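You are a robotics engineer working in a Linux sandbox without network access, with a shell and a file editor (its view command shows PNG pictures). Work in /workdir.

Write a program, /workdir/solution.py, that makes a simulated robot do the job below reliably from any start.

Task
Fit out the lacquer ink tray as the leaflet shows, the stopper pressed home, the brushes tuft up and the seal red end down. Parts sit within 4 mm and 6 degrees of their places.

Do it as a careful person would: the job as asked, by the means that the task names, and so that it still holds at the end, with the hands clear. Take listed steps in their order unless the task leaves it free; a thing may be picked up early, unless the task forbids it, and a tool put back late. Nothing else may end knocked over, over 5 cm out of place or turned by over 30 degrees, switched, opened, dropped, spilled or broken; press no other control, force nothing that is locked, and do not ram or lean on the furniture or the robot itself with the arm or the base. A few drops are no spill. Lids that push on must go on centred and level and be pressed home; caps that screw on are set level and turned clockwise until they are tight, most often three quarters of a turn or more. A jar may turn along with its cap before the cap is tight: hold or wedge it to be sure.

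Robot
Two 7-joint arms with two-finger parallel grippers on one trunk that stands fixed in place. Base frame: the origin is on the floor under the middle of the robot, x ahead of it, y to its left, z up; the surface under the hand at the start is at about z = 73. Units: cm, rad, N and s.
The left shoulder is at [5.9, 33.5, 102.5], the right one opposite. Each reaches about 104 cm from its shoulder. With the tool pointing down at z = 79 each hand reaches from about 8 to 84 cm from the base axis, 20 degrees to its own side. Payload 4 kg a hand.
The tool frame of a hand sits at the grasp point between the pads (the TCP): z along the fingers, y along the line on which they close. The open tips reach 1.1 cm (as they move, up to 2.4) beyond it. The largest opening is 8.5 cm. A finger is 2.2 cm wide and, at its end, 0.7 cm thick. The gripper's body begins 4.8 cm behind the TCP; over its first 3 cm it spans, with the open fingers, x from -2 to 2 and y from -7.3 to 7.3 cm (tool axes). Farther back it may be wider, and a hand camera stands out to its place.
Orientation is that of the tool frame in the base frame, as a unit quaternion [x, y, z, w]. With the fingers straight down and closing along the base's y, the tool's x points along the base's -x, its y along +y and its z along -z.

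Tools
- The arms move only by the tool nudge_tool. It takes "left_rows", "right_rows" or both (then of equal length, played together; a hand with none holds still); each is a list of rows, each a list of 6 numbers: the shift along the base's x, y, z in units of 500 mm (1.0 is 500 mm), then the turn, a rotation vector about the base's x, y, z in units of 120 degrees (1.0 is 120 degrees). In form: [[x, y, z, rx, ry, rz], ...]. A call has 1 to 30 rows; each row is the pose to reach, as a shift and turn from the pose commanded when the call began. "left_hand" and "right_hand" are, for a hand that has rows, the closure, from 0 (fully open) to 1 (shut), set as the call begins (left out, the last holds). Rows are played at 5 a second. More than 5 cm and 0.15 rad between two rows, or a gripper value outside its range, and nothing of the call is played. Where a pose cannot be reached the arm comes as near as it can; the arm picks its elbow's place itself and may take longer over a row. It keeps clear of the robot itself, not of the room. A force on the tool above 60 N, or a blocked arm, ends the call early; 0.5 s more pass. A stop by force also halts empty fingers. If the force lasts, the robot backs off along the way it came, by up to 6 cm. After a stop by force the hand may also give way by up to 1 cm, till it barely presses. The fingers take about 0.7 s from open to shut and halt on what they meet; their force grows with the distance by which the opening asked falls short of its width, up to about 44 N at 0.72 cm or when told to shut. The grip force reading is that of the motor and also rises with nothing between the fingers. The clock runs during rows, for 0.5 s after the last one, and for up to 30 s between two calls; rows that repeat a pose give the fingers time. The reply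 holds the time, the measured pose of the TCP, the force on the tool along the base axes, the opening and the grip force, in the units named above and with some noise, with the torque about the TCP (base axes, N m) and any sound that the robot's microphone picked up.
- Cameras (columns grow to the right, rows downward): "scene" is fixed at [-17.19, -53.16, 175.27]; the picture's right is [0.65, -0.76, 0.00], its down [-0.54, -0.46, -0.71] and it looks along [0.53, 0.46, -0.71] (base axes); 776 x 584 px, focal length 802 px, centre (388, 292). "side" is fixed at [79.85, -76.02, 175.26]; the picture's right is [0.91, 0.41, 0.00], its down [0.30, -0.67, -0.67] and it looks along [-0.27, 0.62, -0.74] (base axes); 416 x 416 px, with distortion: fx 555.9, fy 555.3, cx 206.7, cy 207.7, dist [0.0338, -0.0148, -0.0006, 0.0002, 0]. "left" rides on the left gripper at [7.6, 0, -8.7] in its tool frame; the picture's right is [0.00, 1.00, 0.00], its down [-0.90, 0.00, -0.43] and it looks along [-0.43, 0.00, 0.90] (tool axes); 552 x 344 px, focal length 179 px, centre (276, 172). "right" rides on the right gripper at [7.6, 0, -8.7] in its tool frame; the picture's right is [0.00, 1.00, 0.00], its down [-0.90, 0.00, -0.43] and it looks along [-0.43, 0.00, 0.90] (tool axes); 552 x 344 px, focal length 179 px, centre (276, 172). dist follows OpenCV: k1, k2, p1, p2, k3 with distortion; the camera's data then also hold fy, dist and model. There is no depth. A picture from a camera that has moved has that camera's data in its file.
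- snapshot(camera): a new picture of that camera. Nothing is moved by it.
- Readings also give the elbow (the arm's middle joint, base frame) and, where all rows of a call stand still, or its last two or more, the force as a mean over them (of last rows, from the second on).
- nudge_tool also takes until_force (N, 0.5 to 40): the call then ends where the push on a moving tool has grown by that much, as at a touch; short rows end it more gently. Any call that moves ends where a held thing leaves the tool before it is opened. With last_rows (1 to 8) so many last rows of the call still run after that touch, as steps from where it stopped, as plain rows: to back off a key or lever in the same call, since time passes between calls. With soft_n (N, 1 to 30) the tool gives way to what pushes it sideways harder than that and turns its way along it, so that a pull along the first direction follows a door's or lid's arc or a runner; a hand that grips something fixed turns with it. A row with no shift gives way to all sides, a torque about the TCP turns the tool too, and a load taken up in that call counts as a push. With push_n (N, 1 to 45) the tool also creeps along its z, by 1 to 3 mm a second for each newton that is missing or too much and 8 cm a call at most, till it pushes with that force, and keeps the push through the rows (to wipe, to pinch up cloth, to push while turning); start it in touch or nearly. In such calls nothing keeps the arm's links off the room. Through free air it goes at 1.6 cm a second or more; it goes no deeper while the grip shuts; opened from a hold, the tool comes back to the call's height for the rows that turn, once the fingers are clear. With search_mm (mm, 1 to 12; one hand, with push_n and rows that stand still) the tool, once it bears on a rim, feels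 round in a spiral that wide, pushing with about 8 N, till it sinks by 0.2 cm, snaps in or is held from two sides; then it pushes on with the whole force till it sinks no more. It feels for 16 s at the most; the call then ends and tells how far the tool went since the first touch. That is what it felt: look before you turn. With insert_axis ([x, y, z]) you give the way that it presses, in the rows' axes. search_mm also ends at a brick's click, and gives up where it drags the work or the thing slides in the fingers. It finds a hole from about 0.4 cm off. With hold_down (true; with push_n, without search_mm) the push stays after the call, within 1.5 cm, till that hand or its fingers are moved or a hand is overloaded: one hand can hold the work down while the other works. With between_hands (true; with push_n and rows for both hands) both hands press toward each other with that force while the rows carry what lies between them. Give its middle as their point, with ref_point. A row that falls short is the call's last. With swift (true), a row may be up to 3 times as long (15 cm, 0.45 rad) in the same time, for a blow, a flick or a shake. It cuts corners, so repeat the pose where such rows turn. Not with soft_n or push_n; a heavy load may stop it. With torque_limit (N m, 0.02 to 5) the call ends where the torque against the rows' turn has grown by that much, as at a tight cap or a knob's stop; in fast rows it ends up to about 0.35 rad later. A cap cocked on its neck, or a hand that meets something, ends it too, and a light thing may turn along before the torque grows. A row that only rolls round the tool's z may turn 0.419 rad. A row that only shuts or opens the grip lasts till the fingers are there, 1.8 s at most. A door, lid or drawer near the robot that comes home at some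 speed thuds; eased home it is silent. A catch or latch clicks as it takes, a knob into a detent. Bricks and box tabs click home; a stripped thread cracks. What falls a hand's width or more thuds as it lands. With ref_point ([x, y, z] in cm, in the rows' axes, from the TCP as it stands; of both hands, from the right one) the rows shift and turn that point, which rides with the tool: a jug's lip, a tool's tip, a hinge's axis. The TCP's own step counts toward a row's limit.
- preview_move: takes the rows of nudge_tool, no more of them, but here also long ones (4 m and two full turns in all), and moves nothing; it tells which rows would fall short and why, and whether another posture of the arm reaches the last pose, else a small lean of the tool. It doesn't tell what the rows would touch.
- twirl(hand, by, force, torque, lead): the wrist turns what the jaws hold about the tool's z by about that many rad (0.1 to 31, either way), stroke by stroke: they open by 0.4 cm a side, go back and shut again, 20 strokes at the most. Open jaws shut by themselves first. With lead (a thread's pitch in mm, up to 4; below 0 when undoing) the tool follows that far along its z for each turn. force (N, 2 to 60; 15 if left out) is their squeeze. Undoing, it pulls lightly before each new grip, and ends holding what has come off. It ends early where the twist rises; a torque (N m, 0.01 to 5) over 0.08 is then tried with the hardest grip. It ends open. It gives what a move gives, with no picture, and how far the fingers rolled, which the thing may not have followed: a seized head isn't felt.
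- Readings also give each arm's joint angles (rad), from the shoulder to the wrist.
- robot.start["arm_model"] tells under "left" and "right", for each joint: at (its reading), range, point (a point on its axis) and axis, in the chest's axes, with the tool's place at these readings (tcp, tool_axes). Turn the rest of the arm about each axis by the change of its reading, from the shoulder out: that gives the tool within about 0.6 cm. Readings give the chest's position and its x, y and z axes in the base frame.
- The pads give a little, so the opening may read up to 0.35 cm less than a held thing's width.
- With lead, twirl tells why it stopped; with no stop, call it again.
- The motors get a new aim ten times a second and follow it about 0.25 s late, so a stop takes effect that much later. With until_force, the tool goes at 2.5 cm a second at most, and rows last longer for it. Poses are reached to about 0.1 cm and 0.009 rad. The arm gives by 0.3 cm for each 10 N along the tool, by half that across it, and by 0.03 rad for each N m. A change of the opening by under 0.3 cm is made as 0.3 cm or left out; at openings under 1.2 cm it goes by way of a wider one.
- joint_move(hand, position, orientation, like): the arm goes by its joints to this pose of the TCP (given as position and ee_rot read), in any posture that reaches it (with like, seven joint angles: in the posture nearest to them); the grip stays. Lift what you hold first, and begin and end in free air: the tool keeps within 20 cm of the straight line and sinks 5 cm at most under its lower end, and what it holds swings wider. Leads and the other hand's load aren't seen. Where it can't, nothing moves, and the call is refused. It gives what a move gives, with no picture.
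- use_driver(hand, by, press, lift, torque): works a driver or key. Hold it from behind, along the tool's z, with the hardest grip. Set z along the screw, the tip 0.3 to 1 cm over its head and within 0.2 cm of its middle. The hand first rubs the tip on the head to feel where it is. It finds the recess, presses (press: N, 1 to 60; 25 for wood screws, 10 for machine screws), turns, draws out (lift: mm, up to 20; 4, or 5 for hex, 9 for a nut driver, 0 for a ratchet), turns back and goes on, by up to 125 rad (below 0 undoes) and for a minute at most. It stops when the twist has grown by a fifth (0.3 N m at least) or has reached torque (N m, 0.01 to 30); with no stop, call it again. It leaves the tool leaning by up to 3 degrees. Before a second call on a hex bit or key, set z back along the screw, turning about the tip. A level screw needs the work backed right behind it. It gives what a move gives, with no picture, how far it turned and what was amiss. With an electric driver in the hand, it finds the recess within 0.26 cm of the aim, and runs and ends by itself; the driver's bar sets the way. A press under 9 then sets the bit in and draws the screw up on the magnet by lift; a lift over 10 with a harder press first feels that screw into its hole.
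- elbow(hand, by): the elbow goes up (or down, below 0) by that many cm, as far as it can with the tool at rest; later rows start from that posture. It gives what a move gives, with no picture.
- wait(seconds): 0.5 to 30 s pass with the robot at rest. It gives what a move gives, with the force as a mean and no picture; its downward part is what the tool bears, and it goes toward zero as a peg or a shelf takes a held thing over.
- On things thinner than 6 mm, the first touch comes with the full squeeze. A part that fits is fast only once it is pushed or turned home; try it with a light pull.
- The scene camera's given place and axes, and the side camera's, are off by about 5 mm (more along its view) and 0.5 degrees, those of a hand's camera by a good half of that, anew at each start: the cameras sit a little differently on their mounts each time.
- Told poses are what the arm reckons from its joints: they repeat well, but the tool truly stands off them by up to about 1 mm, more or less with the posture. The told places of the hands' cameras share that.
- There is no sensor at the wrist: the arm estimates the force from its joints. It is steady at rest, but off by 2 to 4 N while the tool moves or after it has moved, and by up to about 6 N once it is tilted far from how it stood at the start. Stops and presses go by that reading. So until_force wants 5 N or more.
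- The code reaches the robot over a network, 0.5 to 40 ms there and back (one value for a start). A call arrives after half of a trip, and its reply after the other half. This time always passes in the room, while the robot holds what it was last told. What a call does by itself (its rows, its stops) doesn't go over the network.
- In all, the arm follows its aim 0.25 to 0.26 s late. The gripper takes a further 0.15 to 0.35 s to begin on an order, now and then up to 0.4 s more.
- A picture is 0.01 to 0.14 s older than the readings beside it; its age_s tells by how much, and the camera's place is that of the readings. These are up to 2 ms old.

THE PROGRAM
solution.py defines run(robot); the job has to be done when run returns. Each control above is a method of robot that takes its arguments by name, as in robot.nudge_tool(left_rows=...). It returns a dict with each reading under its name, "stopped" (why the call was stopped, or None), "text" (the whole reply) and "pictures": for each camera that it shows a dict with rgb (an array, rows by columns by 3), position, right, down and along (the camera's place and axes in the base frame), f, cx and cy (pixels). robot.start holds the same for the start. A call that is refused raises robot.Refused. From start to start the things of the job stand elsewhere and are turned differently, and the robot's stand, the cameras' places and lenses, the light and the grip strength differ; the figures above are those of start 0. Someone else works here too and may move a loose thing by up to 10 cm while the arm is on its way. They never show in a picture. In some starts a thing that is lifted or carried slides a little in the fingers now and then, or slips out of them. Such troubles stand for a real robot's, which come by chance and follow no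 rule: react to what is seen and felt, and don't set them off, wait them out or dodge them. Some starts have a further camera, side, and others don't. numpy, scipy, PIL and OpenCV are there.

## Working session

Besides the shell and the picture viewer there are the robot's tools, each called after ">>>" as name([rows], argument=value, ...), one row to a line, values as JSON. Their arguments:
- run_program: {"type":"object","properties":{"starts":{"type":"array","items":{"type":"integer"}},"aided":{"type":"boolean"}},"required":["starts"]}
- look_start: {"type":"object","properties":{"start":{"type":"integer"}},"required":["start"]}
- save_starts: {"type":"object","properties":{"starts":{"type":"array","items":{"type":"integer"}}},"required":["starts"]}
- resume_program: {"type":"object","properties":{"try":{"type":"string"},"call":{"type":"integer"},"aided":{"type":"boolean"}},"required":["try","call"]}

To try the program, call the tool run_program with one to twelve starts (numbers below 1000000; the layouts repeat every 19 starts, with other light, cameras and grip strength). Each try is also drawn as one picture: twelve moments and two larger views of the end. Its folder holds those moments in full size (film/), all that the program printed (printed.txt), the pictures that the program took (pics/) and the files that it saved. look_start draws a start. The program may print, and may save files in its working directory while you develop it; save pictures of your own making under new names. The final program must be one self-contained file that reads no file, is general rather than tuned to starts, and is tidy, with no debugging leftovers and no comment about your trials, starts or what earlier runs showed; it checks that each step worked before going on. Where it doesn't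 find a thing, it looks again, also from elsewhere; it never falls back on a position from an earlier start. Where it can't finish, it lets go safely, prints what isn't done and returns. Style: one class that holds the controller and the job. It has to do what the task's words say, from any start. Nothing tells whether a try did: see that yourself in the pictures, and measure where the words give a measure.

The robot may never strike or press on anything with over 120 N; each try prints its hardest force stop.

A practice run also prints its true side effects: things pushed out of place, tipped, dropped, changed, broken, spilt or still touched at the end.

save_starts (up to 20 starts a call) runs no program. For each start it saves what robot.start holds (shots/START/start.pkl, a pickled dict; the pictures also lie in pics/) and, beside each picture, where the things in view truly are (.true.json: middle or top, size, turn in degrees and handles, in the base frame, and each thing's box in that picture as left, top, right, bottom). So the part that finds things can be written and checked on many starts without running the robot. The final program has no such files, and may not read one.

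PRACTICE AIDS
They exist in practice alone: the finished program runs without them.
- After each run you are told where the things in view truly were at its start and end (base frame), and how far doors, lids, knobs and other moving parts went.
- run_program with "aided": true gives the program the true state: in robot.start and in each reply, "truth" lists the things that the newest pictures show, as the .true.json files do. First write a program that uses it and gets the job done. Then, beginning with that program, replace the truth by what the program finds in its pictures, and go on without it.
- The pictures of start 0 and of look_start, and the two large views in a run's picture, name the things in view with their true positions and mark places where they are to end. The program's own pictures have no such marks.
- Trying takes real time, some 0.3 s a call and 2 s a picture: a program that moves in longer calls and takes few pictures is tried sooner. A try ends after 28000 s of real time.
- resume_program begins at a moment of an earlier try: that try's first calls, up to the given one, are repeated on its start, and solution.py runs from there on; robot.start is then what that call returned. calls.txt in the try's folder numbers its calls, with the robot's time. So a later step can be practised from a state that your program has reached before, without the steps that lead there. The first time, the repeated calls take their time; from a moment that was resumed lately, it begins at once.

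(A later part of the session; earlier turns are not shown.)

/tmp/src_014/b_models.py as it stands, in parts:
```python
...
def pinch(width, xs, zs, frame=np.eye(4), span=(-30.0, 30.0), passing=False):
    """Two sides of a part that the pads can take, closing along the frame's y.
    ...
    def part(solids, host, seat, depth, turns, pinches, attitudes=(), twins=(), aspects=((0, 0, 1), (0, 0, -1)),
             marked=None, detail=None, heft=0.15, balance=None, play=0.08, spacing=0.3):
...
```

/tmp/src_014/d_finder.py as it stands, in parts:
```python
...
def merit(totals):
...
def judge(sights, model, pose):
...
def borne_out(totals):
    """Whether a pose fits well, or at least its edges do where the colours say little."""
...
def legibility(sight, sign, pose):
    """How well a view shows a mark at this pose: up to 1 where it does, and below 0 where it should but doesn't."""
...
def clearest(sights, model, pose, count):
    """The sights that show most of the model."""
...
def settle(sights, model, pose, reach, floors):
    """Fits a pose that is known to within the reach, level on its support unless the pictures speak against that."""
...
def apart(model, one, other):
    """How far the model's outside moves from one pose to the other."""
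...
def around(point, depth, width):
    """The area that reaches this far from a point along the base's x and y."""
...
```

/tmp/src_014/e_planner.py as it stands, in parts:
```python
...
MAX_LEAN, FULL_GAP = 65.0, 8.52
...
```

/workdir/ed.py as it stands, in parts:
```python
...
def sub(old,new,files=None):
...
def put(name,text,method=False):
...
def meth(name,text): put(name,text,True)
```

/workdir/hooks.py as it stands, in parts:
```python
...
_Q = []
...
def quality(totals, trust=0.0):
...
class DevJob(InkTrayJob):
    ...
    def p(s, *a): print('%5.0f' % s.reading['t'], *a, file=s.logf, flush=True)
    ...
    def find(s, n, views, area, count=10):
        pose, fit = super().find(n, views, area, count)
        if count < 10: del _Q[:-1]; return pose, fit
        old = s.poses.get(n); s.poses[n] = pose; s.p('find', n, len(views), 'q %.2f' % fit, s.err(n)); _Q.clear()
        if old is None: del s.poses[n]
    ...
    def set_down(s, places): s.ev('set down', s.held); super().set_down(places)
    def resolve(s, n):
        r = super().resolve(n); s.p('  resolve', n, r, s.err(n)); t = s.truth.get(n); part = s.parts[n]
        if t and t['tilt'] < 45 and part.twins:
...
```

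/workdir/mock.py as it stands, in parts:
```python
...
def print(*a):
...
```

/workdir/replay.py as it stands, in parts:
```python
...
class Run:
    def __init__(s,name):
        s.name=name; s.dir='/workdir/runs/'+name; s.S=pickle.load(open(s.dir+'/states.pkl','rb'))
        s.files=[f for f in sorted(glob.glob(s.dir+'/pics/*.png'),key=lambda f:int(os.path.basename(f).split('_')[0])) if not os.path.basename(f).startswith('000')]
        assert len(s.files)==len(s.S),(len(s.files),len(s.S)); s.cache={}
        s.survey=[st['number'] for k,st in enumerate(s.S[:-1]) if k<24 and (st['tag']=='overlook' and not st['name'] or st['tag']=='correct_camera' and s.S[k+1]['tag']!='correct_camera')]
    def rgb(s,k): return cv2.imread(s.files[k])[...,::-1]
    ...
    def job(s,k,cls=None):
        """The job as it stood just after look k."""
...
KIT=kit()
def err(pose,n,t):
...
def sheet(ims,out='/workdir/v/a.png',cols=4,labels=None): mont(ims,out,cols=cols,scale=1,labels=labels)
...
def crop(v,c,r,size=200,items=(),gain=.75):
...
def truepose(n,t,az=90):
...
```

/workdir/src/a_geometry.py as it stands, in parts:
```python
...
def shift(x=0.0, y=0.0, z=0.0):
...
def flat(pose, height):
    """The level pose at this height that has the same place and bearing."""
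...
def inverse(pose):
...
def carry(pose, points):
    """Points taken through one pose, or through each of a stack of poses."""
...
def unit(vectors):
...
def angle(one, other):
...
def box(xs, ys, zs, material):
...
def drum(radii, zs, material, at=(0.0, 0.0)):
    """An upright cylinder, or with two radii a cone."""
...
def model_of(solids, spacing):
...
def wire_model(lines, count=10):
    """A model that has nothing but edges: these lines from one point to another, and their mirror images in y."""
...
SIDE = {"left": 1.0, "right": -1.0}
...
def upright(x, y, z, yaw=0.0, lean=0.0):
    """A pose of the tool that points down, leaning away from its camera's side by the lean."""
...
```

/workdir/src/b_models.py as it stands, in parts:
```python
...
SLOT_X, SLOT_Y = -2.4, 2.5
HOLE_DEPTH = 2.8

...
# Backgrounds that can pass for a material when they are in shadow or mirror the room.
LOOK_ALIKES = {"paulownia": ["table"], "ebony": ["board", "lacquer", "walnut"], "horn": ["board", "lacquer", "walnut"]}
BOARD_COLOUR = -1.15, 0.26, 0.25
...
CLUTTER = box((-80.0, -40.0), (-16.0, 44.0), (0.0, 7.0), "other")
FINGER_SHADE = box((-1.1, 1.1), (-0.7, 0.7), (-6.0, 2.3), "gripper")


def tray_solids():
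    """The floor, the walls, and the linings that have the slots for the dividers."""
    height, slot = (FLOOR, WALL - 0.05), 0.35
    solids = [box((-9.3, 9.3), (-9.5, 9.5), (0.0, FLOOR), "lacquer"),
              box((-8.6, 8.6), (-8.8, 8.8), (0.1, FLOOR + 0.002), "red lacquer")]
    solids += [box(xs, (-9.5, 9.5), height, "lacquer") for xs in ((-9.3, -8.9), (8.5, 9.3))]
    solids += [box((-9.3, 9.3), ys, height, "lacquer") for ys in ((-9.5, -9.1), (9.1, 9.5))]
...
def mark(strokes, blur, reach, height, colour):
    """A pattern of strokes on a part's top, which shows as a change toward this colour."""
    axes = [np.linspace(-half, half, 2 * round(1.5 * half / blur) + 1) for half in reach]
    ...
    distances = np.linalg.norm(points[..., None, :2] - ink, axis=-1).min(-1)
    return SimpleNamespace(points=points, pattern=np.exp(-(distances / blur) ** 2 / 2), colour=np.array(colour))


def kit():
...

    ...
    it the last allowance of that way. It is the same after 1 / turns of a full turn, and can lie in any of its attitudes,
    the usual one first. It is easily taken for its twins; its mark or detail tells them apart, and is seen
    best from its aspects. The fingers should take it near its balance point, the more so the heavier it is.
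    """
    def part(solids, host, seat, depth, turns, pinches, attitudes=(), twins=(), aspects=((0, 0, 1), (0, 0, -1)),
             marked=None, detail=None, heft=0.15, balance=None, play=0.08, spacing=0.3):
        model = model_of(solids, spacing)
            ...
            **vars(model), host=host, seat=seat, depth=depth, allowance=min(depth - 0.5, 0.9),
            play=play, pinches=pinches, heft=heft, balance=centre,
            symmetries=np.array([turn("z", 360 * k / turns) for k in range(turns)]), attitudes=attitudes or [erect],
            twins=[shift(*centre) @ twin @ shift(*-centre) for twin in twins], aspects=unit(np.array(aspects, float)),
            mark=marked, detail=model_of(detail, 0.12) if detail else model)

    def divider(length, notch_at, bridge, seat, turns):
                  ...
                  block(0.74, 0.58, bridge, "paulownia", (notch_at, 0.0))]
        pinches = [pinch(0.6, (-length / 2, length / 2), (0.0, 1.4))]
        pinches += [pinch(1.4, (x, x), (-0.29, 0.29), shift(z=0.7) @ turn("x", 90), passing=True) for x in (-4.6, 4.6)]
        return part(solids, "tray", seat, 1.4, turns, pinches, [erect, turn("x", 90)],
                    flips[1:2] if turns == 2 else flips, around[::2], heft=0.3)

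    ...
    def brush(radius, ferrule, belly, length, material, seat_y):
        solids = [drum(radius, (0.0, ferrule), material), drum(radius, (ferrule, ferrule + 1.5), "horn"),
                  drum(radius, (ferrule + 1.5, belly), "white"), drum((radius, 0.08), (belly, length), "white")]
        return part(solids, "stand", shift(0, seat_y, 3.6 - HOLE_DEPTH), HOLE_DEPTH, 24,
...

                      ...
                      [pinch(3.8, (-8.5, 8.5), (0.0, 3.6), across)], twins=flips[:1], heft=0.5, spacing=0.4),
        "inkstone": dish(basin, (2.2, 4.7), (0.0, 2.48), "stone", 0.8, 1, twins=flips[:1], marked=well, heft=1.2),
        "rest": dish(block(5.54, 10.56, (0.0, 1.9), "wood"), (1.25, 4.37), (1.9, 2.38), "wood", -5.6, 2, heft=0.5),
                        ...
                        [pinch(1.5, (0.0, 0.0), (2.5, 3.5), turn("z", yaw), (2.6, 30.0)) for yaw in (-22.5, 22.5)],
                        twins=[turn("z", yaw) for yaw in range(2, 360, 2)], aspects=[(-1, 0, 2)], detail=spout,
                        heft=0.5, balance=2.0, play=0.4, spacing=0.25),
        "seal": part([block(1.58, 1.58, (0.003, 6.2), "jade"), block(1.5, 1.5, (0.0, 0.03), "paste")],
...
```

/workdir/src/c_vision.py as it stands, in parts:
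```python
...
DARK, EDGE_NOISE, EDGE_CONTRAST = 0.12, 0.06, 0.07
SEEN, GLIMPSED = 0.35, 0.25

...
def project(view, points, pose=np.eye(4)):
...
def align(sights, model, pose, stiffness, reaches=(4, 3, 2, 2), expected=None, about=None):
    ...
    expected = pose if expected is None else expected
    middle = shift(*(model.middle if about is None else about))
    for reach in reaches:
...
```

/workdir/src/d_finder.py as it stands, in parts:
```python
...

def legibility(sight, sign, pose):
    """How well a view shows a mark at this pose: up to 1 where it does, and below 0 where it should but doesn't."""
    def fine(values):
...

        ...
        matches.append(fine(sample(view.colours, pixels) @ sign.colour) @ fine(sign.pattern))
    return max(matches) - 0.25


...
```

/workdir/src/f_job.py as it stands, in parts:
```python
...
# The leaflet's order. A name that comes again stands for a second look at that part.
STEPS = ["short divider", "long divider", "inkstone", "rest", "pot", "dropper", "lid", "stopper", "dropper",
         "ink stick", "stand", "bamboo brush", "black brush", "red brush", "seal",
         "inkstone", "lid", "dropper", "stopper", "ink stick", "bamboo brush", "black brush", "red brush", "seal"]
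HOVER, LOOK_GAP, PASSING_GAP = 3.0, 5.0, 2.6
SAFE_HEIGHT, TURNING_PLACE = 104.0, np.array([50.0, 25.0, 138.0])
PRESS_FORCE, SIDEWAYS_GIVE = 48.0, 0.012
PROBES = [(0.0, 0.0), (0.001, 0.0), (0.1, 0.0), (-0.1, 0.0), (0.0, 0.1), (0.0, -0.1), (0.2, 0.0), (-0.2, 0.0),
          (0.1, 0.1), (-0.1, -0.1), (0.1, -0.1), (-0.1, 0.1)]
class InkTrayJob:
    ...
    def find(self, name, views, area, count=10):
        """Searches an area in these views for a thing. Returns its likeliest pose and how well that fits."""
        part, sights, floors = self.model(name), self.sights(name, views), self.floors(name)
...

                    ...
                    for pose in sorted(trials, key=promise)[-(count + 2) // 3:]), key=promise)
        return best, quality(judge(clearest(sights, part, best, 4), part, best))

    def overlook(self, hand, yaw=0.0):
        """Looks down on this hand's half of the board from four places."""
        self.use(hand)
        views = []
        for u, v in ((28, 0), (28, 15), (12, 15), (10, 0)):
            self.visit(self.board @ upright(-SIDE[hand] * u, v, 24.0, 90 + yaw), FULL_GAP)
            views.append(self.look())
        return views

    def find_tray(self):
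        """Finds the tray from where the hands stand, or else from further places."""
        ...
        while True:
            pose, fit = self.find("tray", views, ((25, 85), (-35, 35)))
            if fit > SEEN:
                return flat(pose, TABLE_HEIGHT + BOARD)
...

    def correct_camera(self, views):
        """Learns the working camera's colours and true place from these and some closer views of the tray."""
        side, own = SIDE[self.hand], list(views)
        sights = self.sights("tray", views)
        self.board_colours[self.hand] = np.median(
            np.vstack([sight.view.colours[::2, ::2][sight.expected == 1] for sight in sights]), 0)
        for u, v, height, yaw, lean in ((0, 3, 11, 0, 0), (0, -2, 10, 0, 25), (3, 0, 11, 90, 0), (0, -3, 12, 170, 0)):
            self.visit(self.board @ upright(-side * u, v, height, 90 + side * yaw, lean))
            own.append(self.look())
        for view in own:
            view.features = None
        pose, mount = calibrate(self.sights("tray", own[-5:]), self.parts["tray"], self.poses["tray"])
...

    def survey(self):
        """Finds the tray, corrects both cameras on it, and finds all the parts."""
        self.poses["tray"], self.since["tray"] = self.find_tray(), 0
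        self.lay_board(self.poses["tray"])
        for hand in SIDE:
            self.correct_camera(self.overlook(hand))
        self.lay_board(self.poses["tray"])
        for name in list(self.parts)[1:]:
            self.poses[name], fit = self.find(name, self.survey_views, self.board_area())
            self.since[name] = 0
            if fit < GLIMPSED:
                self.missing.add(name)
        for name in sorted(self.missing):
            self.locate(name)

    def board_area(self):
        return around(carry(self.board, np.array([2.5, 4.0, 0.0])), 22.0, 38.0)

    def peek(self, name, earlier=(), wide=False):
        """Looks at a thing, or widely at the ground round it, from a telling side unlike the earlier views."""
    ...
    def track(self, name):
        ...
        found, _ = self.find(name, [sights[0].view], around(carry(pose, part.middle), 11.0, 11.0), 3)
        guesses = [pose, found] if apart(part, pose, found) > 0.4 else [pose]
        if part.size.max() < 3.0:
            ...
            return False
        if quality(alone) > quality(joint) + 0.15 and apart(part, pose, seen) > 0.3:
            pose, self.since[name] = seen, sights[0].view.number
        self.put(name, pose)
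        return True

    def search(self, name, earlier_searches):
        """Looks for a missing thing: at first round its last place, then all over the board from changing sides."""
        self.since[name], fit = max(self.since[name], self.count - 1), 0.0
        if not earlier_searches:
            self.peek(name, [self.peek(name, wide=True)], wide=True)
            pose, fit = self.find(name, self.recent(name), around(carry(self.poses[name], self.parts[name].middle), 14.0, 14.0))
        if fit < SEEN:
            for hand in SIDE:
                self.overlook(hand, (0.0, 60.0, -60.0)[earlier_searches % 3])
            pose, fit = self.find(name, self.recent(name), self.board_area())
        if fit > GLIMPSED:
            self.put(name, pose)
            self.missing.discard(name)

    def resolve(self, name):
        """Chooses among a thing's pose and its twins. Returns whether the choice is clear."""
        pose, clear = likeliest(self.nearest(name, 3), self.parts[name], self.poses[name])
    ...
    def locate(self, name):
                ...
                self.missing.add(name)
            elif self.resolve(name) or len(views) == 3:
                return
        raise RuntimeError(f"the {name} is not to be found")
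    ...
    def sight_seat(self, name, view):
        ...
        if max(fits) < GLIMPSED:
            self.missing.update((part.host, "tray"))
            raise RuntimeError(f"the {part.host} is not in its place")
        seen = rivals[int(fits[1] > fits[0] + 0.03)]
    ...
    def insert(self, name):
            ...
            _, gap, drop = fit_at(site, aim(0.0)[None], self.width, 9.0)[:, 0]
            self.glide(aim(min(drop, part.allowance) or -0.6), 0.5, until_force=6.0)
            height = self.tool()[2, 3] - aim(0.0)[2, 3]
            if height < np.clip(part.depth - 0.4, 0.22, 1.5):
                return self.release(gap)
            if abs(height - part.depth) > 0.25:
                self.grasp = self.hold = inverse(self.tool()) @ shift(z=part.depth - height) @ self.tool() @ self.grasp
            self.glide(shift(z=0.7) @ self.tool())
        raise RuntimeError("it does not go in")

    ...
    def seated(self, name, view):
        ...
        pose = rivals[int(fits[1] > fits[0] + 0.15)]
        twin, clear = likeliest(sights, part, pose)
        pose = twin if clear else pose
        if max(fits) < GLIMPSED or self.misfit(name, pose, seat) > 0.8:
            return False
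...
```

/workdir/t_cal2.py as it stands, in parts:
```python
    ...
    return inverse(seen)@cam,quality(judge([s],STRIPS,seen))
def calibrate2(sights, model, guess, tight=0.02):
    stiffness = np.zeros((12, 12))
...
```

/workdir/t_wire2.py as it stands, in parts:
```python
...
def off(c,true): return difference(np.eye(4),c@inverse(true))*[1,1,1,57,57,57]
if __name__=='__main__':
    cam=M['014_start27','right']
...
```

```bash
cd /workdir && cat > /tmp/e4.py <<'EOF'
import sys; sys.path.insert(0,'/workdir')
from ed import *
sub('''FINGER_SHADE = box((-1.1, 1.1), (-0.7, 0.7), (-6.0, 2.3), "gripper")
''','''FINGER_SHADE = box((-1.1, 1.1), (-0.7, 0.7), (-6.0, 2.3), "gripper")
# The edges of the open gripper that show best in its camera, in the tool's frame.
GRIPPER_OUTLINE = wire_model([(-0.87, 4.2, 0.98, -0.88, 4.18, -2.16), (-0.93, 4.22, -2.6, -1.02, 4.28, -2.66),
                              (1.2, 4.35, -0.22, 1.18, 4.37, -2.54), (1.23, 4.84, 0.2, 1.25, 4.84, -2.4),
                              (1.22, 4.52, -2.74, 1.17, 4.89, -2.71), (0.82, 5.52, -1.33, 0.8, 5.54, -2.31),
                              (0.82, 5.98, -3.18, 0.82, 6.51, -3.38), (1.33, 7.24, -4.39, 1.36, 6.97, -6.3),
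                              (1.68, 3.02, -4.83, 1.73, 2.24, -5.75), (0.82, 1.84, -5.08, 0.86, 2.15, -5.32),
                              (1.08, 0.69, -4.89, 1.09, 1.23, -4.88)])
''')
put('calibrate','''
def calibrate(views, camera):
    """The true place of a hand's camera in the tool's frame, told by the open gripper in these views.

    In their mean the gripper stays sharp while all else is washed out.
    """
    mean = SimpleNamespace(**{**vars(views[0]), "pose": camera, "image": np.mean([view.image for view in views], 0)})
    sight = SimpleNamespace(view=mean, cover=np.pad(np.full(np.array(mean.shape) // 2 - 2, 99.0, np.float32), 1))

    def agreement(pose):
        offsets, weights = edge_terms(sight, GRIPPER_OUTLINE, pose, 2)[:, 6:].T
        return weights @ (abs(offsets) < 1) / (weights.sum() + 20)

    poses = [align([sight], GRIPPER_OUTLINE, shift(*start), springs([0.3] * 6), (30, 30, 20, 20, 12, 8, 5, 3, 2, 2),
                   np.eye(4), camera[:3, 3]) for start in itertools.product((-0.4, 0.0, 0.4), repeat=3)]
    return inverse(max(poses, key=agreement)) @ camera
''')
sub('''    middle = shift(*(model.middle if about is None else about))''','''    middle = shift(*(model.middle if about is None else about))''')
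meth('correct_camera','''
    def correct_camera(self, views):
        """Learns the working camera's true place and its colours from these views of the board."""
        self.cameras[self.hand] = calibrate(views, self.cameras[self.hand])
        for view in views:
            view.pose = view.tool @ self.cameras[self.hand]
        self.board_colours[self.hand] = np.median(np.vstack(
            [sight.view.colours[::2, ::2][sight.expected == 1] for sight in self.sights("tray", views)]), 0)
        for view in views:
            view.features = None
''')
meth('survey','''
    def survey(self):
        """Finds the tray, corrects both cameras, and finds all the parts."""
        self.poses["tray"], self.since["tray"] = self.find_tray(), 0
        self.lay_board(self.poses["tray"])
        for hand in SIDE:
            self.survey_views += self.overlook(hand)
            self.correct_camera(self.survey_views[-len(OVERLOOKS):])
        pose = settle(self.sights("tray", self.survey_views), self.parts["tray"], self.board, 0.5, self.floors("tray"))
        self.poses["tray"] = flat(pose, self.board[2, 3])
        self.lay_board(self.poses["tray"])
        for name in list(self.parts)[1:]:
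            self.poses[name], fit = self.find(name, self.survey_views, self.board_area())
            self.since[name] = 0
            if fit < GLIMPSED:
                self.missing.add(name)
        for name in sorted(self.missing):
            self.locate(name)
''')
meth('overlook','''
    def overlook(self, hand, yaw=0.0):
        """Looks down on this hand's half of the board from several places."""
        self.use(hand)
        views = []
        for outward, ahead, height in OVERLOOKS:
            self.visit(self.board @ upright(-SIDE[hand] * outward, ahead, height, 90 + yaw), FULL_GAP)
            views.append(self.look())
        return views
''')
sub('SAFE_HEIGHT, TURNING_PLACE =','OVERLOOKS = [(28.0, 0.0, 24.0), (28.0, 15.0, 24.0), (12.0, 15.0, 24.0), (10.0, 0.0, 24.0), (0.0, 3.0, 11.0)]\nSAFE_HEIGHT, TURNING_PLACE =')
EOF
python /tmp/e4.py; cat > t_survey2.py <<'EOF'
from replay import *
from multiprocessing import Pool
def one(name):
    r=Run(name); k=r.survey[-1]; j=r.job(k); j.cameras=dict(r.S[0]['cameras']); j.board_colours=dict(r.S[0]['colours']); out=[]; t0=time.time()
    first=[x for x in range(k) if r.S[x]['tag']=='overlook'][0]; j.poses={'tray':r.S[first]['poses']['tray']}; j.since={'tray':0}; j.lay_board(j.poses['tray']); j.survey_views=[]; T=r.S[k+1]['truth']
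    for h in SIDE:
        ks=[x for x in range(k+1) if r.S[x]['hand']==h and r.S[x]['tag'] in('overlook','correct_camera')]; ks=ks[:4]+[ks[int(sys.argv[2])]]
        vs=[r.view(x,j.cameras) for x in ks]; j.hand=h; j.correct_camera(vs); j.survey_views+=vs
    t1=time.time()-t0; e0=err(j.board,'tray',T['tray'])
    pose = settle(j.sights("tray", j.survey_views), j.parts["tray"], j.board, 0.5, j.floors("tray")); j.poses['tray']=flat(pose,j.board[2,3]); j.lay_board(j.poses['tray'])
    for n in list(KIT)[1:]:
        j.poses[n],q=j.find(n,j.survey_views,j.board_area()); j.since[n]=0; t=T.get(n)
        d=np.linalg.norm(carry(j.poses[n],KIT[n].middle)-t['centre']) if t else -1; tilt=angle(j.poses[n][:3,2],np.array([0,0,1.]))
        out.append((q,d,'%s %.2f !!%.1f t%d'%(n[:5],q,d,tilt) if not 0<=d<.35 or q<.35 or abs(90-abs(90-tilt)-(90-abs(90-t['tilt'])))>8 else ''))
    return name[-2:]+' '+e0[:-8]+' -> '+err(pose,'tray',T['tray'])+' q %.2f d %.2f '%(np.mean([o[0] for o in out]),np.median([o[1] for o in out]))+' '.join(o[2] for o in out if o[2])+' %.0f/%.0fs'%(t1,time.time()-t0)
with Pool(2) as p:
    for x in p.imap(one,[os.path.basename(d) for q in sys.argv[1].split() for d in sorted(glob.glob('runs/'+q))]): print(x,flush=True)
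EOF
./py t_survey2.py '011*' 4;  ./py t_survey2.py '014*' 4
```

```text
19 [ 0.23  0.13 -0.03] y-0. -> [-0.   -0.06  0.  ] y-0.1 t0.1/0 q 0.69 d 0.08 long  0.73 !!0.2 t14 1/35s
20 [-0.2  -0.1  -0.03] y-0. -> [ 0.02 -0.11 -0.08] y-0.1 t0.1/0 q 0.65 d 0.12  1/35s
21 [ 0.24  0.71 -0.03] y-0. -> [-0.01 -0.04  0.01] y0.0 t0.1/0 q 0.68 d 0.06 ink s 0.65 !!0.4 t0 1/35s
23 [ 0.02 -0.18 -0.03] y-0. -> [ 0.01 -0.03 -0.02] y-0.0 t0.1/0 q 0.63 d 0.09 ink s 0.60 !!0.3 t0 long  0.52 !!7.2 t34 short 0.53 !!6.9 t15 1/35s
26 [-0.3  -0.48 -0.03] y-0. -> [-0.07 -0.08 -0.04] y-0.0 t0.0/0 q 0.67 d 0.11 ink s 0.55 !!0.4 t16 1/35s
31 [ 0.12 -0.26 -0.03] y0. -> [ 0.02 -0.02 -0.02] y0.0 t0.1/0 q 0.70 d 0.06  1/34s
24 [ 0.16  0.19 -0.03] y-0. -> [-0.02 -0.04 -0.08] y-0.1 t0.1/0 q 0.67 d 0.07  1/35s
27 [ 0.1  -0.69 -0.03] y-0. -> [ 0.02 -0.07  0.03] y-0.1 t0.0/0 q 0.66 d 0.09 short 0.57 !!0.1 t89 1/35s
29 [ 0.34 -0.5  -0.03] y0. -> [0.02 0.01 0.14] y0.1 t0.2/0 q 0.68 d 0.13  1/34s
33 [-0.04 -0.38 -0.03] y-0. -> [-0.    0.01 -0.01] y0.0 t0.0/0 q 0.65 d 0.07 seal 0.17 !!71.8 t43 long  0.52 !!0.1 t132 short 0.63 !!0.1 t9 stopp 0.47 !!0.7 t55 1/35s
35 [ 0.47  0.15 -0.03] y-0. -> [ 0.01 -0.02  0.04] y-0.1 t0.2/0 q 0.65 d 0.09  1/35s
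36 [-0.07  0.   -0.03] y-0. -> [ 0.07 -0.01 -0.03] y-0.1 t0.2/0 q 0.66 d 0.13 long  0.46 !!21.8 t0 short 0.54 !!21.7 t14 1/35s
```

```bash
cd /workdir && ./py t_survey2.py '011*' 7;  ./py t_survey2.py '014*' 7
```

```text
19 [ 0.23  0.13 -0.03] y-0. -> [ 0.01 -0.06 -0.  ] y-0.1 t0.0/0 q 0.67 d 0.07 long  0.83 !!0.2 t17 1/34s
20 [-0.2  -0.1  -0.03] y-0. -> [ 0.01 -0.12 -0.09] y-0.1 t0.2/0 q 0.66 d 0.11  1/34s
21 [ 0.24  0.71 -0.03] y-0. -> [-0.01 -0.03  0.  ] y0.0 t0.1/0 q 0.67 d 0.06 ink s 0.65 !!0.4 t0 1/34s
23 [ 0.02 -0.18 -0.03] y-0. -> [ 0.01 -0.04 -0.03] y-0.0 t0.1/0 q 0.64 d 0.07 long  0.43 !!0.6 t90 1/35s
26 [-0.3  -0.48 -0.03] y-0. -> [-0.03 -0.06 -0.06] y0.0 t0.0/0 q 0.66 d 0.08 ink s 0.46 !!0.3 t0 1/34s
31 [ 0.12 -0.26 -0.03] y0. -> [ 0.04 -0.02 -0.02] y0.0 t0.0/0 q 0.70 d 0.05  1/34s
24 [ 0.16  0.19 -0.03] y-0. -> [-0.02 -0.05 -0.08] y-0.0 t0.1/0 q 0.66 d 0.07  1/34s
27 [ 0.1  -0.69 -0.03] y-0. -> [-0.01 -0.08  0.04] y-0.0 t0.0/0 q 0.67 d 0.10  1/34s
29 [ 0.34 -0.5  -0.03] y0. -> [0.01 0.02 0.14] y0.0 t0.0/0 q 0.68 d 0.12 long  0.71 !!0.5 t0 1/35s
33 [-0.04 -0.38 -0.03] y-0. -> [ 0.    0.01 -0.01] y-0.0 t0.0/0 q 0.65 d 0.06 seal 0.18 !!0.4 t0 long  0.81 !!0.3 t17 stopp 0.40 !!0.3 t94 1/36s
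35 [ 0.47  0.15 -0.03] y-0. -> [ 0.02 -0.02  0.03] y-0.1 t0.2/0 q 0.66 d 0.10  1/37s
36 [-0.07  0.   -0.03] y-0. -> [ 0.06 -0.   -0.04] y0.0 t0.1/0 q 0.65 d 0.12 long  0.45 !!21.8 t0 short 0.46 !!21.8 t0 1/36s
```

```bash
cd /workdir; grep -E " find " runs/014_start36/log.txt | cut -c1-110; cat runs/014_start36/events.txt | head -8; grep -n "OVERLOOKS" src/*.py
```

```text
    0 find tray 2 q 0.67 err [-0.07  0.   -0.  ] yaw -0.9 tilt 0.1/0
   59 find stand 10 q 0.78 err [-0.   -0.09 -0.12] yaw -0.1 tilt 0.1/0
   59 find inkstone 10 q 0.78 err [0.06 0.08 0.01] yaw -0.1 tilt 0.1/0
   59 find rest 10 q 0.77 err [0.07 0.1  0.  ] yaw -0.1 tilt 0.1/0
   59 find pot 10 q 0.66 err [-0.06 -0.05 -0.13] yaw 0.0 tilt 18.6/16
   59 find lid 10 q 0.73 err [-0.17 -0.02 -0.04] yaw 0.0 tilt 0.0/0
   59 find dropper 10 q 0.67 err [0.09 0.13 0.06] yaw -6.8 tilt 0.0/0
   59 find seal 10 q 0.58 err [ 0.12 -0.05 -0.03] yaw -3.2 tilt 0.0/0
   59 find ink stick 10 q 0.72 err [0.17 0.04 0.02] yaw 179.7 tilt 13.1/15
   59 find bamboo brush 10 q 0.61 err [0.06 0.   0.03] yaw 0.0 tilt 0.0/0
   59 find black brush 10 q 0.53 err [ 0.01 -0.1   0.01] yaw 0.0 tilt 0.1/0
   59 find red brush 10 q 0.60 err [ 0.08 -0.04  0.05] yaw 0.0 tilt 0.0/0
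   59 find long divider 10 q 0.52 err [-0.19 -0.01 -0.02] yaw -0.3 tilt 0.0/0
   59 find short divider 10 q 0.59 err [ 0.05 -0.05  0.01] yaw -0.8 tilt 0.0/0
   59 find stopper 10 q 0.45 err [ 0.02 -0.01  0.03] yaw 0.0 tilt 94.0/94
221 probes rest 2
351 set down stopper
546 slid bamboo brush [-0.01 -0.    0.  ] -1.6
552 probes bamboo brush 12
552 FAIL bamboo brush it does not go in
553 set down bamboo brush
653 probes black brush 4
src/f_job.py:10:OVERLOOKS = [(28.0, 0.0, 24.0), (28.0, 15.0, 24.0), (12.0, 15.0, 24.0), (10.0, 0.0, 24.0), (0.0, 3.0, 11.0)]
src/f_job.py:278:        for outward, ahead, height in OVERLOOKS:
src/f_job.py:313:            self.correct_camera(self.survey_views[-len(OVERLOOKS):])
```

```bash
cd /workdir && cat > t_tmp.py <<'EOF'
from replay import *
def prep(name,ci=7):
    r=Run(name); k=r.survey[-1]; j=r.job(k); j.cameras=dict(r.S[0]['cameras']); j.board_colours=dict(r.S[0]['colours'])
    first=[x for x in range(k) if r.S[x]['tag']=='overlook'][0]; j.poses={'tray':r.S[first]['poses']['tray']}; j.since={'tray':0}; j.lay_board(j.poses['tray']); j.survey_views=[]; T=r.S[k+1]['truth']
    for h in SIDE:
        ks=[x for x in range(k+1) if r.S[x]['hand']==h and r.S[x]['tag'] in('overlook','correct_camera')]; ks=ks[:4]+[ks[ci]]
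        vs=[r.view(x,j.cameras) for x in ks]; j.hand=h; j.correct_camera(vs); j.survey_views+=vs
    pose = settle(j.sights("tray", j.survey_views), j.parts["tray"], j.board, 0.5, j.floors("tray")); j.poses['tray']=flat(pose,j.board[2,3]); j.lay_board(j.poses['tray'])
    return r,j,T,k
if __name__=='__main__':
    r,j,T,k=prep('014_start36'); P=r.S[k+1]['poses']; print(j.board_colours,r.S[k+1]['colours'])
    for n in list(KIT)[1:12]: j.poses[n]=P[n]; j.since[n]=0
    n='long divider'; pose,q=j.find(n,j.survey_views,j.board_area()); true=truepose(n,T[n]); S=j.sights(n,j.survey_views); part=KIT[n]
    true=settle(clearest(S,part,true,4),part,true,.3,j.floors(n))
    for p in (pose,true): t=judge(clearest(S,part,p,4),part,p); print(carry(inverse(j.board)@p,part.middle),t,merit(t),quality(t))
    ims=[]
    for p in (pose,true):
        for s in clearest(S,part,p,4): ims.append(crop(s.view,carry(p,part.middle),13,400,[(part,p)]))
    sheet(ims)
EOF
cp t_tmp.py t_prep.py; ./py t_prep.py
```

```text
{'left': array([-1.43,  0.3 ,  0.28], dtype=float32), 'right': array([-1.51,  0.34,  0.35], dtype=float32)} {'left': array([-1.38,  0.3 ,  0.29], dtype=float32), 'right': array([-1.39,  0.34,  0.36], dtype=float32)}
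[-14.18  19.54   0.73] [11.05 38.95 35.69 50.72] 49.377472557560274 0.4546318419777181
[ 7.62 19.3   0.73] [10.68 34.28 16.69 25.71] 28.00055678355058 0.3612099484792781
```

View /workdir/v/a.png

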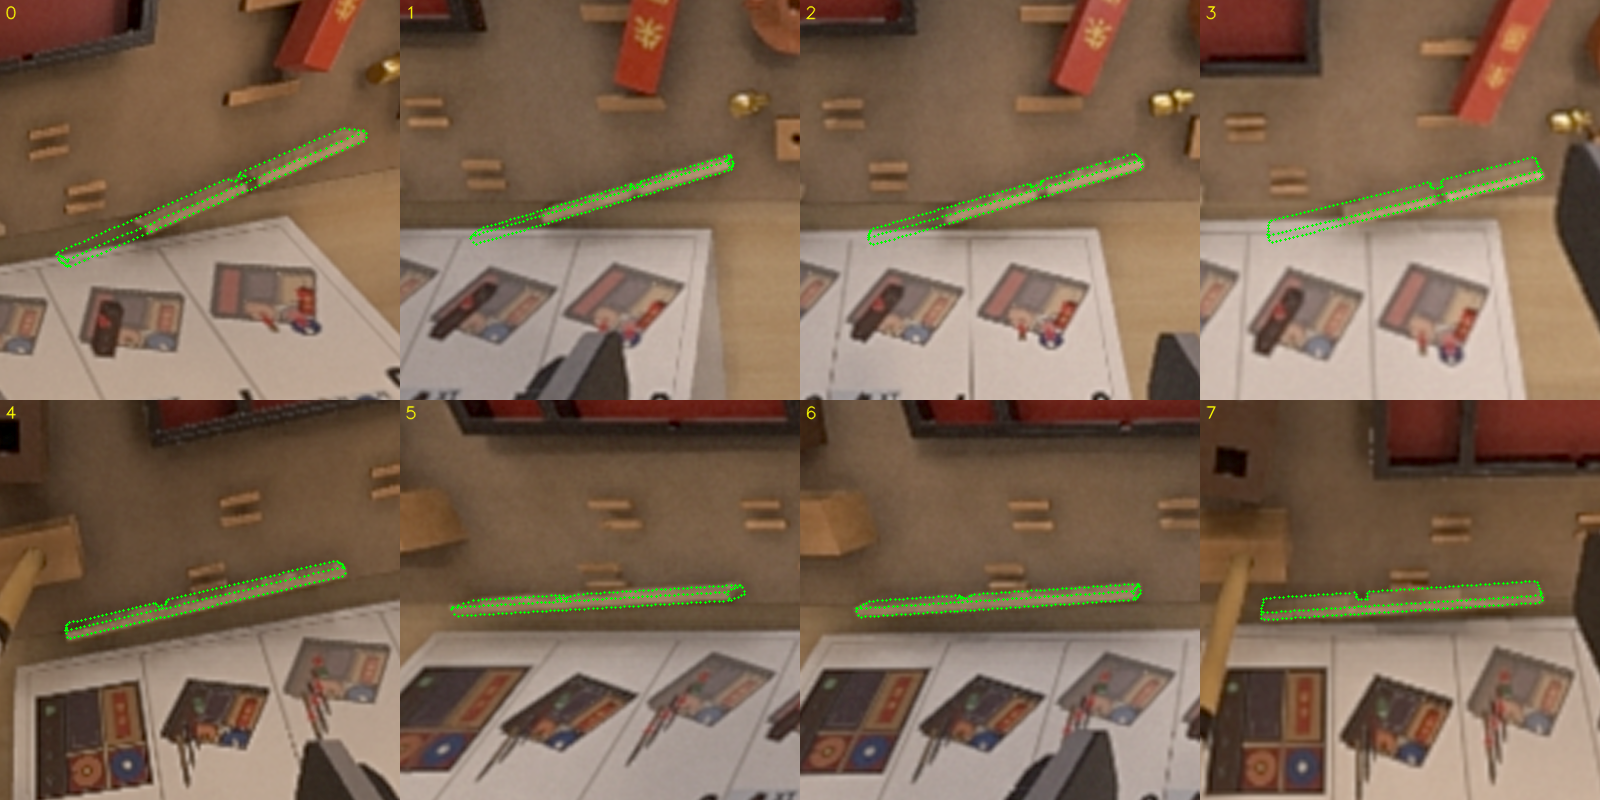

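```bash
cd /workdir && cat > /tmp/e5.py <<'EOF'
import sys; sys.path.insert(0,'/workdir')
from ed import *
sub('OVERLOOKS = [(28.0, 0.0, 24.0), (28.0, 15.0, 24.0), (12.0, 15.0, 24.0), (10.0, 0.0, 24.0), (0.0, 3.0, 11.0)]\n','')
meth('overlook','''
    def overlook(self, hand, yaw=0.0):
        """Looks down on this hand's half of the board from four places."""
        self.use(hand)
        views = []
        for outward, ahead in ((28, 0), (28, 15), (12, 15), (10, 0)):
            self.visit(self.board @ upright(-SIDE[hand] * outward, ahead, 24.0, 90 + yaw), FULL_GAP)
            views.append(self.look())
        return views
''')
meth('survey','''
    def discover(self, names):
        """Finds these parts in turn in the survey's views. Returns how much of the pictures they explain together."""
        self.poses = {name: pose for name, pose in self.poses.items() if name not in names}
        self.missing.difference_update(names)
        explained = 0.0
        for name in names:
            self.poses[name], totals = self.find(name, self.survey_views, self.board_area())
            self.since[name], explained = 0, explained + merit(totals)
            if quality(totals) < GLIMPSED:
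                self.missing.add(name)
        return explained

    def survey(self):
        """Finds the tray, corrects both cameras, and finds all the parts. One divider can pass for the other."""
        self.poses["tray"], self.since["tray"] = self.find_tray(), 0
        self.lay_board(self.poses["tray"])
        for hand in SIDE:
            views = self.overlook(hand)
            self.visit(self.board @ upright(0.0, -3.0, 12.0, 90 + 170 * SIDE[hand]))
            views.append(self.look())
            self.correct_camera(views)
            self.survey_views += views
        pose = settle(self.sights("tray", self.survey_views), self.parts["tray"], self.board, 0.5, self.floors("tray"))
        self.poses["tray"] = flat(pose, self.board[2, 3])
        self.lay_board(self.poses["tray"])
        self.discover(list(self.parts)[1:])
        self.discover(max(itertools.permutations(("short divider", "long divider")), key=self.discover))
        for name in sorted(self.missing):
            self.locate(name)
''')
sub('''        return best, quality(judge(clearest(sights, part, best, 4), part, best))''','''        return best, judge(clearest(sights, part, best, 4), part, best)''')
sub('Returns its likeliest pose and how well that fits.','Returns its likeliest pose and the support for that.')
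sub('''            pose, fit = self.find("tray", views, ((25, 85), (-35, 35)))
            if fit > SEEN:''','''            pose, totals = self.find("tray", views, ((25, 85), (-35, 35)))
            if quality(totals) > SEEN:''')
meth('search','''
    def search(self, name, earlier_searches):
        """Looks for a missing thing: at first round its last place, then all over the board from changing sides."""
        self.since[name] = max(self.since[name], self.count - 1)
        if not earlier_searches:
            self.peek(name, [self.peek(name, wide=True)], wide=True)
            area = around(carry(self.poses[name], self.parts[name].middle), 14.0, 14.0)
            pose, totals = self.find(name, self.recent(name), area)
        if earlier_searches or quality(totals) < SEEN:
            for hand in SIDE:
                self.overlook(hand, (0.0, 60.0, -60.0)[earlier_searches % 3])
            pose, totals = self.find(name, self.recent(name), self.board_area())
        if quality(totals) > GLIMPSED:
            self.put(name, pose)
            self.missing.discard(name)
''')
H=['/workdir/hooks.py']
sub("        pose, fit = super().find(n, views, area, count)\n        if count < 10: del _Q[:-1]; return pose, fit","        pose, fit = super().find(n, views, area, count)\n        if count < 10: _Q.clear(); quality(fit); return pose, fit",H)
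sub("'q %.2f' % fit, s.err(n))","'q %.2f m %.0f' % (quality(fit), merit(fit)), s.err(n))",H)
# twins
sub('''def legibility(sight, sign, pose):
    """How well a view shows a mark at this pose: up to 1 where it does, and below 0 where it should but doesn't."""''','''def shape_score(model, sight, pose):
    return merit(judge([sight], model, pose))


def mark_score(sign, sight, pose):
    """How well a view shows a mark at this pose; below 0 where it should but doesn't."""''')
sub('''    return max(matches) - 0.25
''','''    return 10 * (max(matches) - 0.25)


def notch_score(model, window, sight, pose):
    """How well a view shows a divider at this pose, above all its notch, which differs from the wood on both sides."""
    side = unit(carry(inverse(pose), sight.view.pose[:3, 3]) - window)[1]
    points = window + np.stack(np.meshgrid(np.linspace(-1.2, 1.2, 25), [0.29 * np.sign(side)], [-0.18, 0, 0.18]), -1)[0]
    pixels, depths = project(sight.view, points, pose)
    if abs(side) < 0.2 or unhidden(sight.cover, pixels, depths).mean() < 0.9:
        return shape_score(model, sight, pose)
    colours = cv2.blur(sample(sight.view.colours, pixels).mean(1) * (1, 3, 3), (1, 4))
    contrast = ((colours[9:16] - colours[2:9]) * (colours[9:16] - colours[16:23])).sum(1).max()
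    return shape_score(model, sight, pose) + 20 * (np.sqrt(max(contrast, 0.0)) - 0.1)
''')
put('likeliest','''
def likeliest(sights, part, pose, trust=0.0):
    """The best of a pose and its twins, and whether it is clearly better than those unlike it.

    Twins that are unlike the pose must be better than that by the trust.
    """
    if not part.twins:
        return pose, True
    rivals = pose @ np.array([np.eye(4), *part.twins])
    scores = np.array([sum(part.telltale(sight, rival) for sight in sights) for rival in rivals])
    alike = (rivals[:, None, :3, :3] * rivals[:, :3, :3]).sum((2, 3)) > 1 + 2 * np.cos(0.25)
    best = (scores + trust * alike[0]).argmax()
    return rivals[best], scores[best] - scores[~alike[best]].max() > CLEAR
''')
sub('SEEN, GLIMPSED = 0.35, 0.25','SEEN, GLIMPSED, CLEAR = 0.35, 0.25, 3.0')
sub('''             marked=None, detail=None, heft=0.15,''','''             telltale=None, heft=0.15,''')
sub('''            mark=marked, detail=model_of(detail, 0.12) if detail else model)''','''            telltale=telltale or functools.partial(shape_score, model))''')
sub('''                    flips[1:2] if turns == 2 else flips, around[::2], heft=0.3)''','''                    flips[1:2] if turns == 2 else flips, around[::2], notch, heft=0.3)''')
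sub('''        pinches = [pinch(0.6, (-length / 2, length / 2), (0.0, 1.4))]
''','''        notch = functools.partial(notch_score, model_of(solids, 0.3), np.array([notch_at, 0.0, 1.4 - np.mean(bridge)]))
        pinches = [pinch(0.6, (-length / 2, length / 2), (0.0, 1.4))]
''')
sub('twins=flips[:1], marked=well, heft=1.2','twins=flips[:1], telltale=well, heft=1.2')
sub('aspects=[(-1, 0, 2)], detail=spout,\n                        heft=0.5,','aspects=[(-1, 0, 2)],\n                        telltale=functools.partial(shape_score, model_of(spout, 0.12)), heft=0.5,')
sub('''    """A pattern of strokes on a part's top, which shows as a change toward this colour."""''','''    """The telltale for a pattern of strokes on a part's top, which shows as a change toward this colour."""''')
sub('''    return SimpleNamespace(points=points, pattern=np.exp(-(distances / blur) ** 2 / 2), colour=np.array(colour))''','''    pattern = np.exp(-(distances / blur) ** 2 / 2)
    return functools.partial(mark_score, SimpleNamespace(points=points, pattern=pattern, colour=np.array(colour)))''')
sub('its mark or detail tells them apart, and is seen','its telltale scores each of them, and is seen')
sub('"paulownia": ["table"]','"paulownia": ["table", "paper"]')
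meth('resolve','''
    def resolve(self, name, trust=0.0):
        """Chooses among a thing's pose and its twins. Returns whether the choice is clear."""
        pose, clear = likeliest(self.nearest(name, 3), self.parts[name], self.poses[name], trust)
        self.put(name, pose)
        return clear
''')
sub('''            self.resolve(name)
            plan = self.transfer''','''            self.resolve(name, CLEAR)
            plan = self.transfer''')
sub('''        twin, clear = likeliest(sights, part, pose)
        pose = twin if clear else pose
''','''        twin, clear = likeliest(sights, part, pose)
        pose = twin if clear else pose
''')
sub("    def resolve(s, n):\n        r = super().resolve(n);","    def resolve(s, n, trust=0.0):\n        r = super().resolve(n, trust);",H)
sub("guesses = [pose, found] if apart(part, pose, found) > 0.4 else [pose]","guesses = [pose, found] if 0.4 < apart(part, pose, found) < 1.5 else [pose]")
sub('''        if quality(alone) > quality(joint) + 0.15 and apart(part, pose, seen) > 0.3:
            pose, self.since[name] = seen, sights[0].view.number
        self.put(name, pose)
''','''        if (quality(alone) > quality(joint) + 0.15 or not borne_out(joint)) and apart(part, pose, seen) > 0.3:
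            pose, self.since[name] = seen, sights[0].view.number
        twins = pose @ np.array([np.eye(4), *part.twins])
        self.put(name, twins[(twins * self.poses[name])[:, :3, :3].sum((1, 2)).argmax()])
''')
sub('STEPS = ["short divider", "long divider", "inkstone", "rest", "pot", "dropper", "lid", "stopper", "dropper",\n         "ink stick",','STEPS = ["short divider", "long divider", "long divider", "inkstone", "rest", "pot", "dropper", "lid", "stopper",\n         "dropper", "ink stick",')
EOF
python /tmp/e5.py && cat > t_survey2.py <<'EOF'
from t_prep import *
from multiprocessing import Pool
def one(name):
    r,j,T,k=prep(name); t0=time.time(); out=[]
    j.discover(list(KIT)[1:]); m={o:j.discover(o) for o in itertools.permutations(("short divider", "long divider"))}; j.discover(max(m,key=m.get))
    for n in list(KIT)[1:]:
        t=T.get(n); d=np.linalg.norm(carry(j.poses[n],KIT[n].middle)-t['centre']) if t else -1; tilt=angle(j.poses[n][:3,2],np.array([0,0,1.]))
        out.append('%s !!%.1f t%d'%(n[:5],d,tilt) if not 0<=d<.35 or abs(90-abs(90-tilt)-(90-abs(90-t['tilt'])))>8 else '')
    return name[-2:]+' %s '%np.array(list(m.values())).round()+' '.join(o for o in out if o)+' %s %.0fs'%(j.missing or '',time.time()-t0)
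with Pool(2) as p:
    for x in p.imap(one,[os.path.basename(d) for q in sys.argv[1].split() for d in sorted(glob.glob('runs/'+q))]): print(x,flush=True)
EOF
./py t_survey2.py '014* 011*'
```

```text
24 [132. 150.]   45s
27 [ 99. 147.]   45s
29 [153. 185.] long  !!0.5 t0  45s
33 [121. 150.] seal !!0.4 t0 long  !!0.2 t17 stopp !!0.3 t94 {'seal'} 46s
35 [208. 208.]   46s
36 [90. 79.]   44s
19 [104. 153.] long  !!0.2 t17  45s
20 [114. 149.]   46s
21 [138. 186.] ink s !!0.4 t0  43s
23 [97. 97.] long  !!0.6 t90  43s
26 [217. 217.] ink s !!0.3 t0  43s
31 [120. 135.]   43s
```

```bash
cd /workdir && cat > /tmp/e6.py <<'EOF'
import sys; sys.path.insert(0,'/workdir')
from ed import *
sub('''        twins = pose @ np.array([np.eye(4), *part.twins])
        self.put(name, twins[(twins * self.poses[name])[:, :3, :3].sum((1, 2)).argmax()])
''','''        twins = (pose @ np.array([np.eye(4), *part.twins])[:, None] @ part.symmetries).reshape(-1, 4, 4)
        self.put(name, twins[(twins * self.poses[name])[:, :3, :3].sum((1, 2)).argmax()])
''')
sub('HOLE_DEPTH = 2.8','HOLE_DEPTH = 2.7')
sub('''        solids = [drum(radius, (0.0, ferrule), material), drum(radius, (ferrule, ferrule + 1.5), "horn"),
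                  drum(radius, (ferrule + 1.5, belly), "white"), drum((radius, 0.08), (belly, length), "white")]''',
'''        solids = [drum((radius - 0.1, radius), (0.0, 0.1), material), drum(radius, (0.1, ferrule), material),
                  drum(radius, (ferrule, ferrule + 1.5), "horn"), drum(radius, (ferrule + 1.5, belly), "white"),
                  drum((radius, 0.08), (belly, length), "white")]''')
sub('''            self.glide(aim(min(drop, part.allowance) or -0.6), 0.5, until_force=6.0)
            height = self.tool()[2, 3] - aim(0.0)[2, 3]
            if height < np.clip(part.depth - 0.4, 0.22, 1.5):
                return self.release(gap)
            if abs(height - part.depth) > 0.25:
''','''            touched = self.glide(aim(min(drop, part.allowance) or -0.6), 0.5, until_force=6.0)
            height = self.tool()[2, 3] - aim(0.0)[2, 3]
            if not touched or height < part.snug or part.depth <= 0.5 and count >= 2:
                return self.release(gap)
            if height > part.depth / 2 and (abs(height - part.depth) > 0.25 or part.depth > 2.0):
''')
sub('''        raise RuntimeError("it does not go in")''','''        self.missing.update((part.host, "tray"))
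        raise RuntimeError("it does not go in")''')
sub('''            play=play, pinches=pinches,''','''            snug=1.5 if depth > 2.0 else min(0.45, 0.55 * depth), play=play, pinches=pinches,''')
sub('(0.1, 0.0), (-0.1, 0.0), (0.0, 0.1), (0.0, -0.1), (0.2, 0.0), (-0.2, 0.0)','(-0.1, 0.0), (0.1, 0.0), (0.0, 0.1), (0.0, -0.1), (-0.2, 0.0), (0.2, 0.0)')
EOF
python /tmp/e6.py; cat t_seat.py
```

```text
from replay import *
import sys
out=[]
for R in [Run(os.path.basename(os.path.dirname(d))) for p in sys.argv[1].split() for d in sorted(glob.glob('/workdir/runs/'+p+'/states.pkl'))]:
  for k,s in enumerate(R.S):
    n=s['name']
    if not n or s['tag'] not in('move','insert') and not (s['tag']=='peek' and n in s['done']): continue
    part=KIT[n]; h=part.host
    if h not in s['truth']: continue
    j=R.job(k); view=R.view(k); host,pose,sights=KIT[h],j.poses[h],j.sights(h,[view])
    moved=polish(sights,host,pose,leeway(host,0.4)*(1,1,0.03,0.03,0.03,1),rounds=6)
    rivals=[align(sights,host,each,springs([0.3,0.3,0.05,0.25,0.25,2.0]),(3,2,2),about=part.seat[:3,3]) for each in (pose,flat(moved,pose[2,3]))]
    T=[judge(sights,host,r) for r in rivals]; f=[quality(t,12.) for t in T]
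    e=[np.linalg.norm((carry(r,host.middle)-s['truth'][h]['centre'])[:2]) for r in rivals]; d=np.linalg.norm((rivals[0]-rivals[1])[:2,3])
    if d>.15 and (f[1]>f[0] or e[0]>e[1]+.15): print(R.name[2:],k,n[:6],h,np.round(f,2),'d %.2f'%d,'err',np.round(e,2),'size %.0f'%(T[0][1]+T[0][3]),'GOOD' if e[1]<e[0] else 'bad',flush=True)
```

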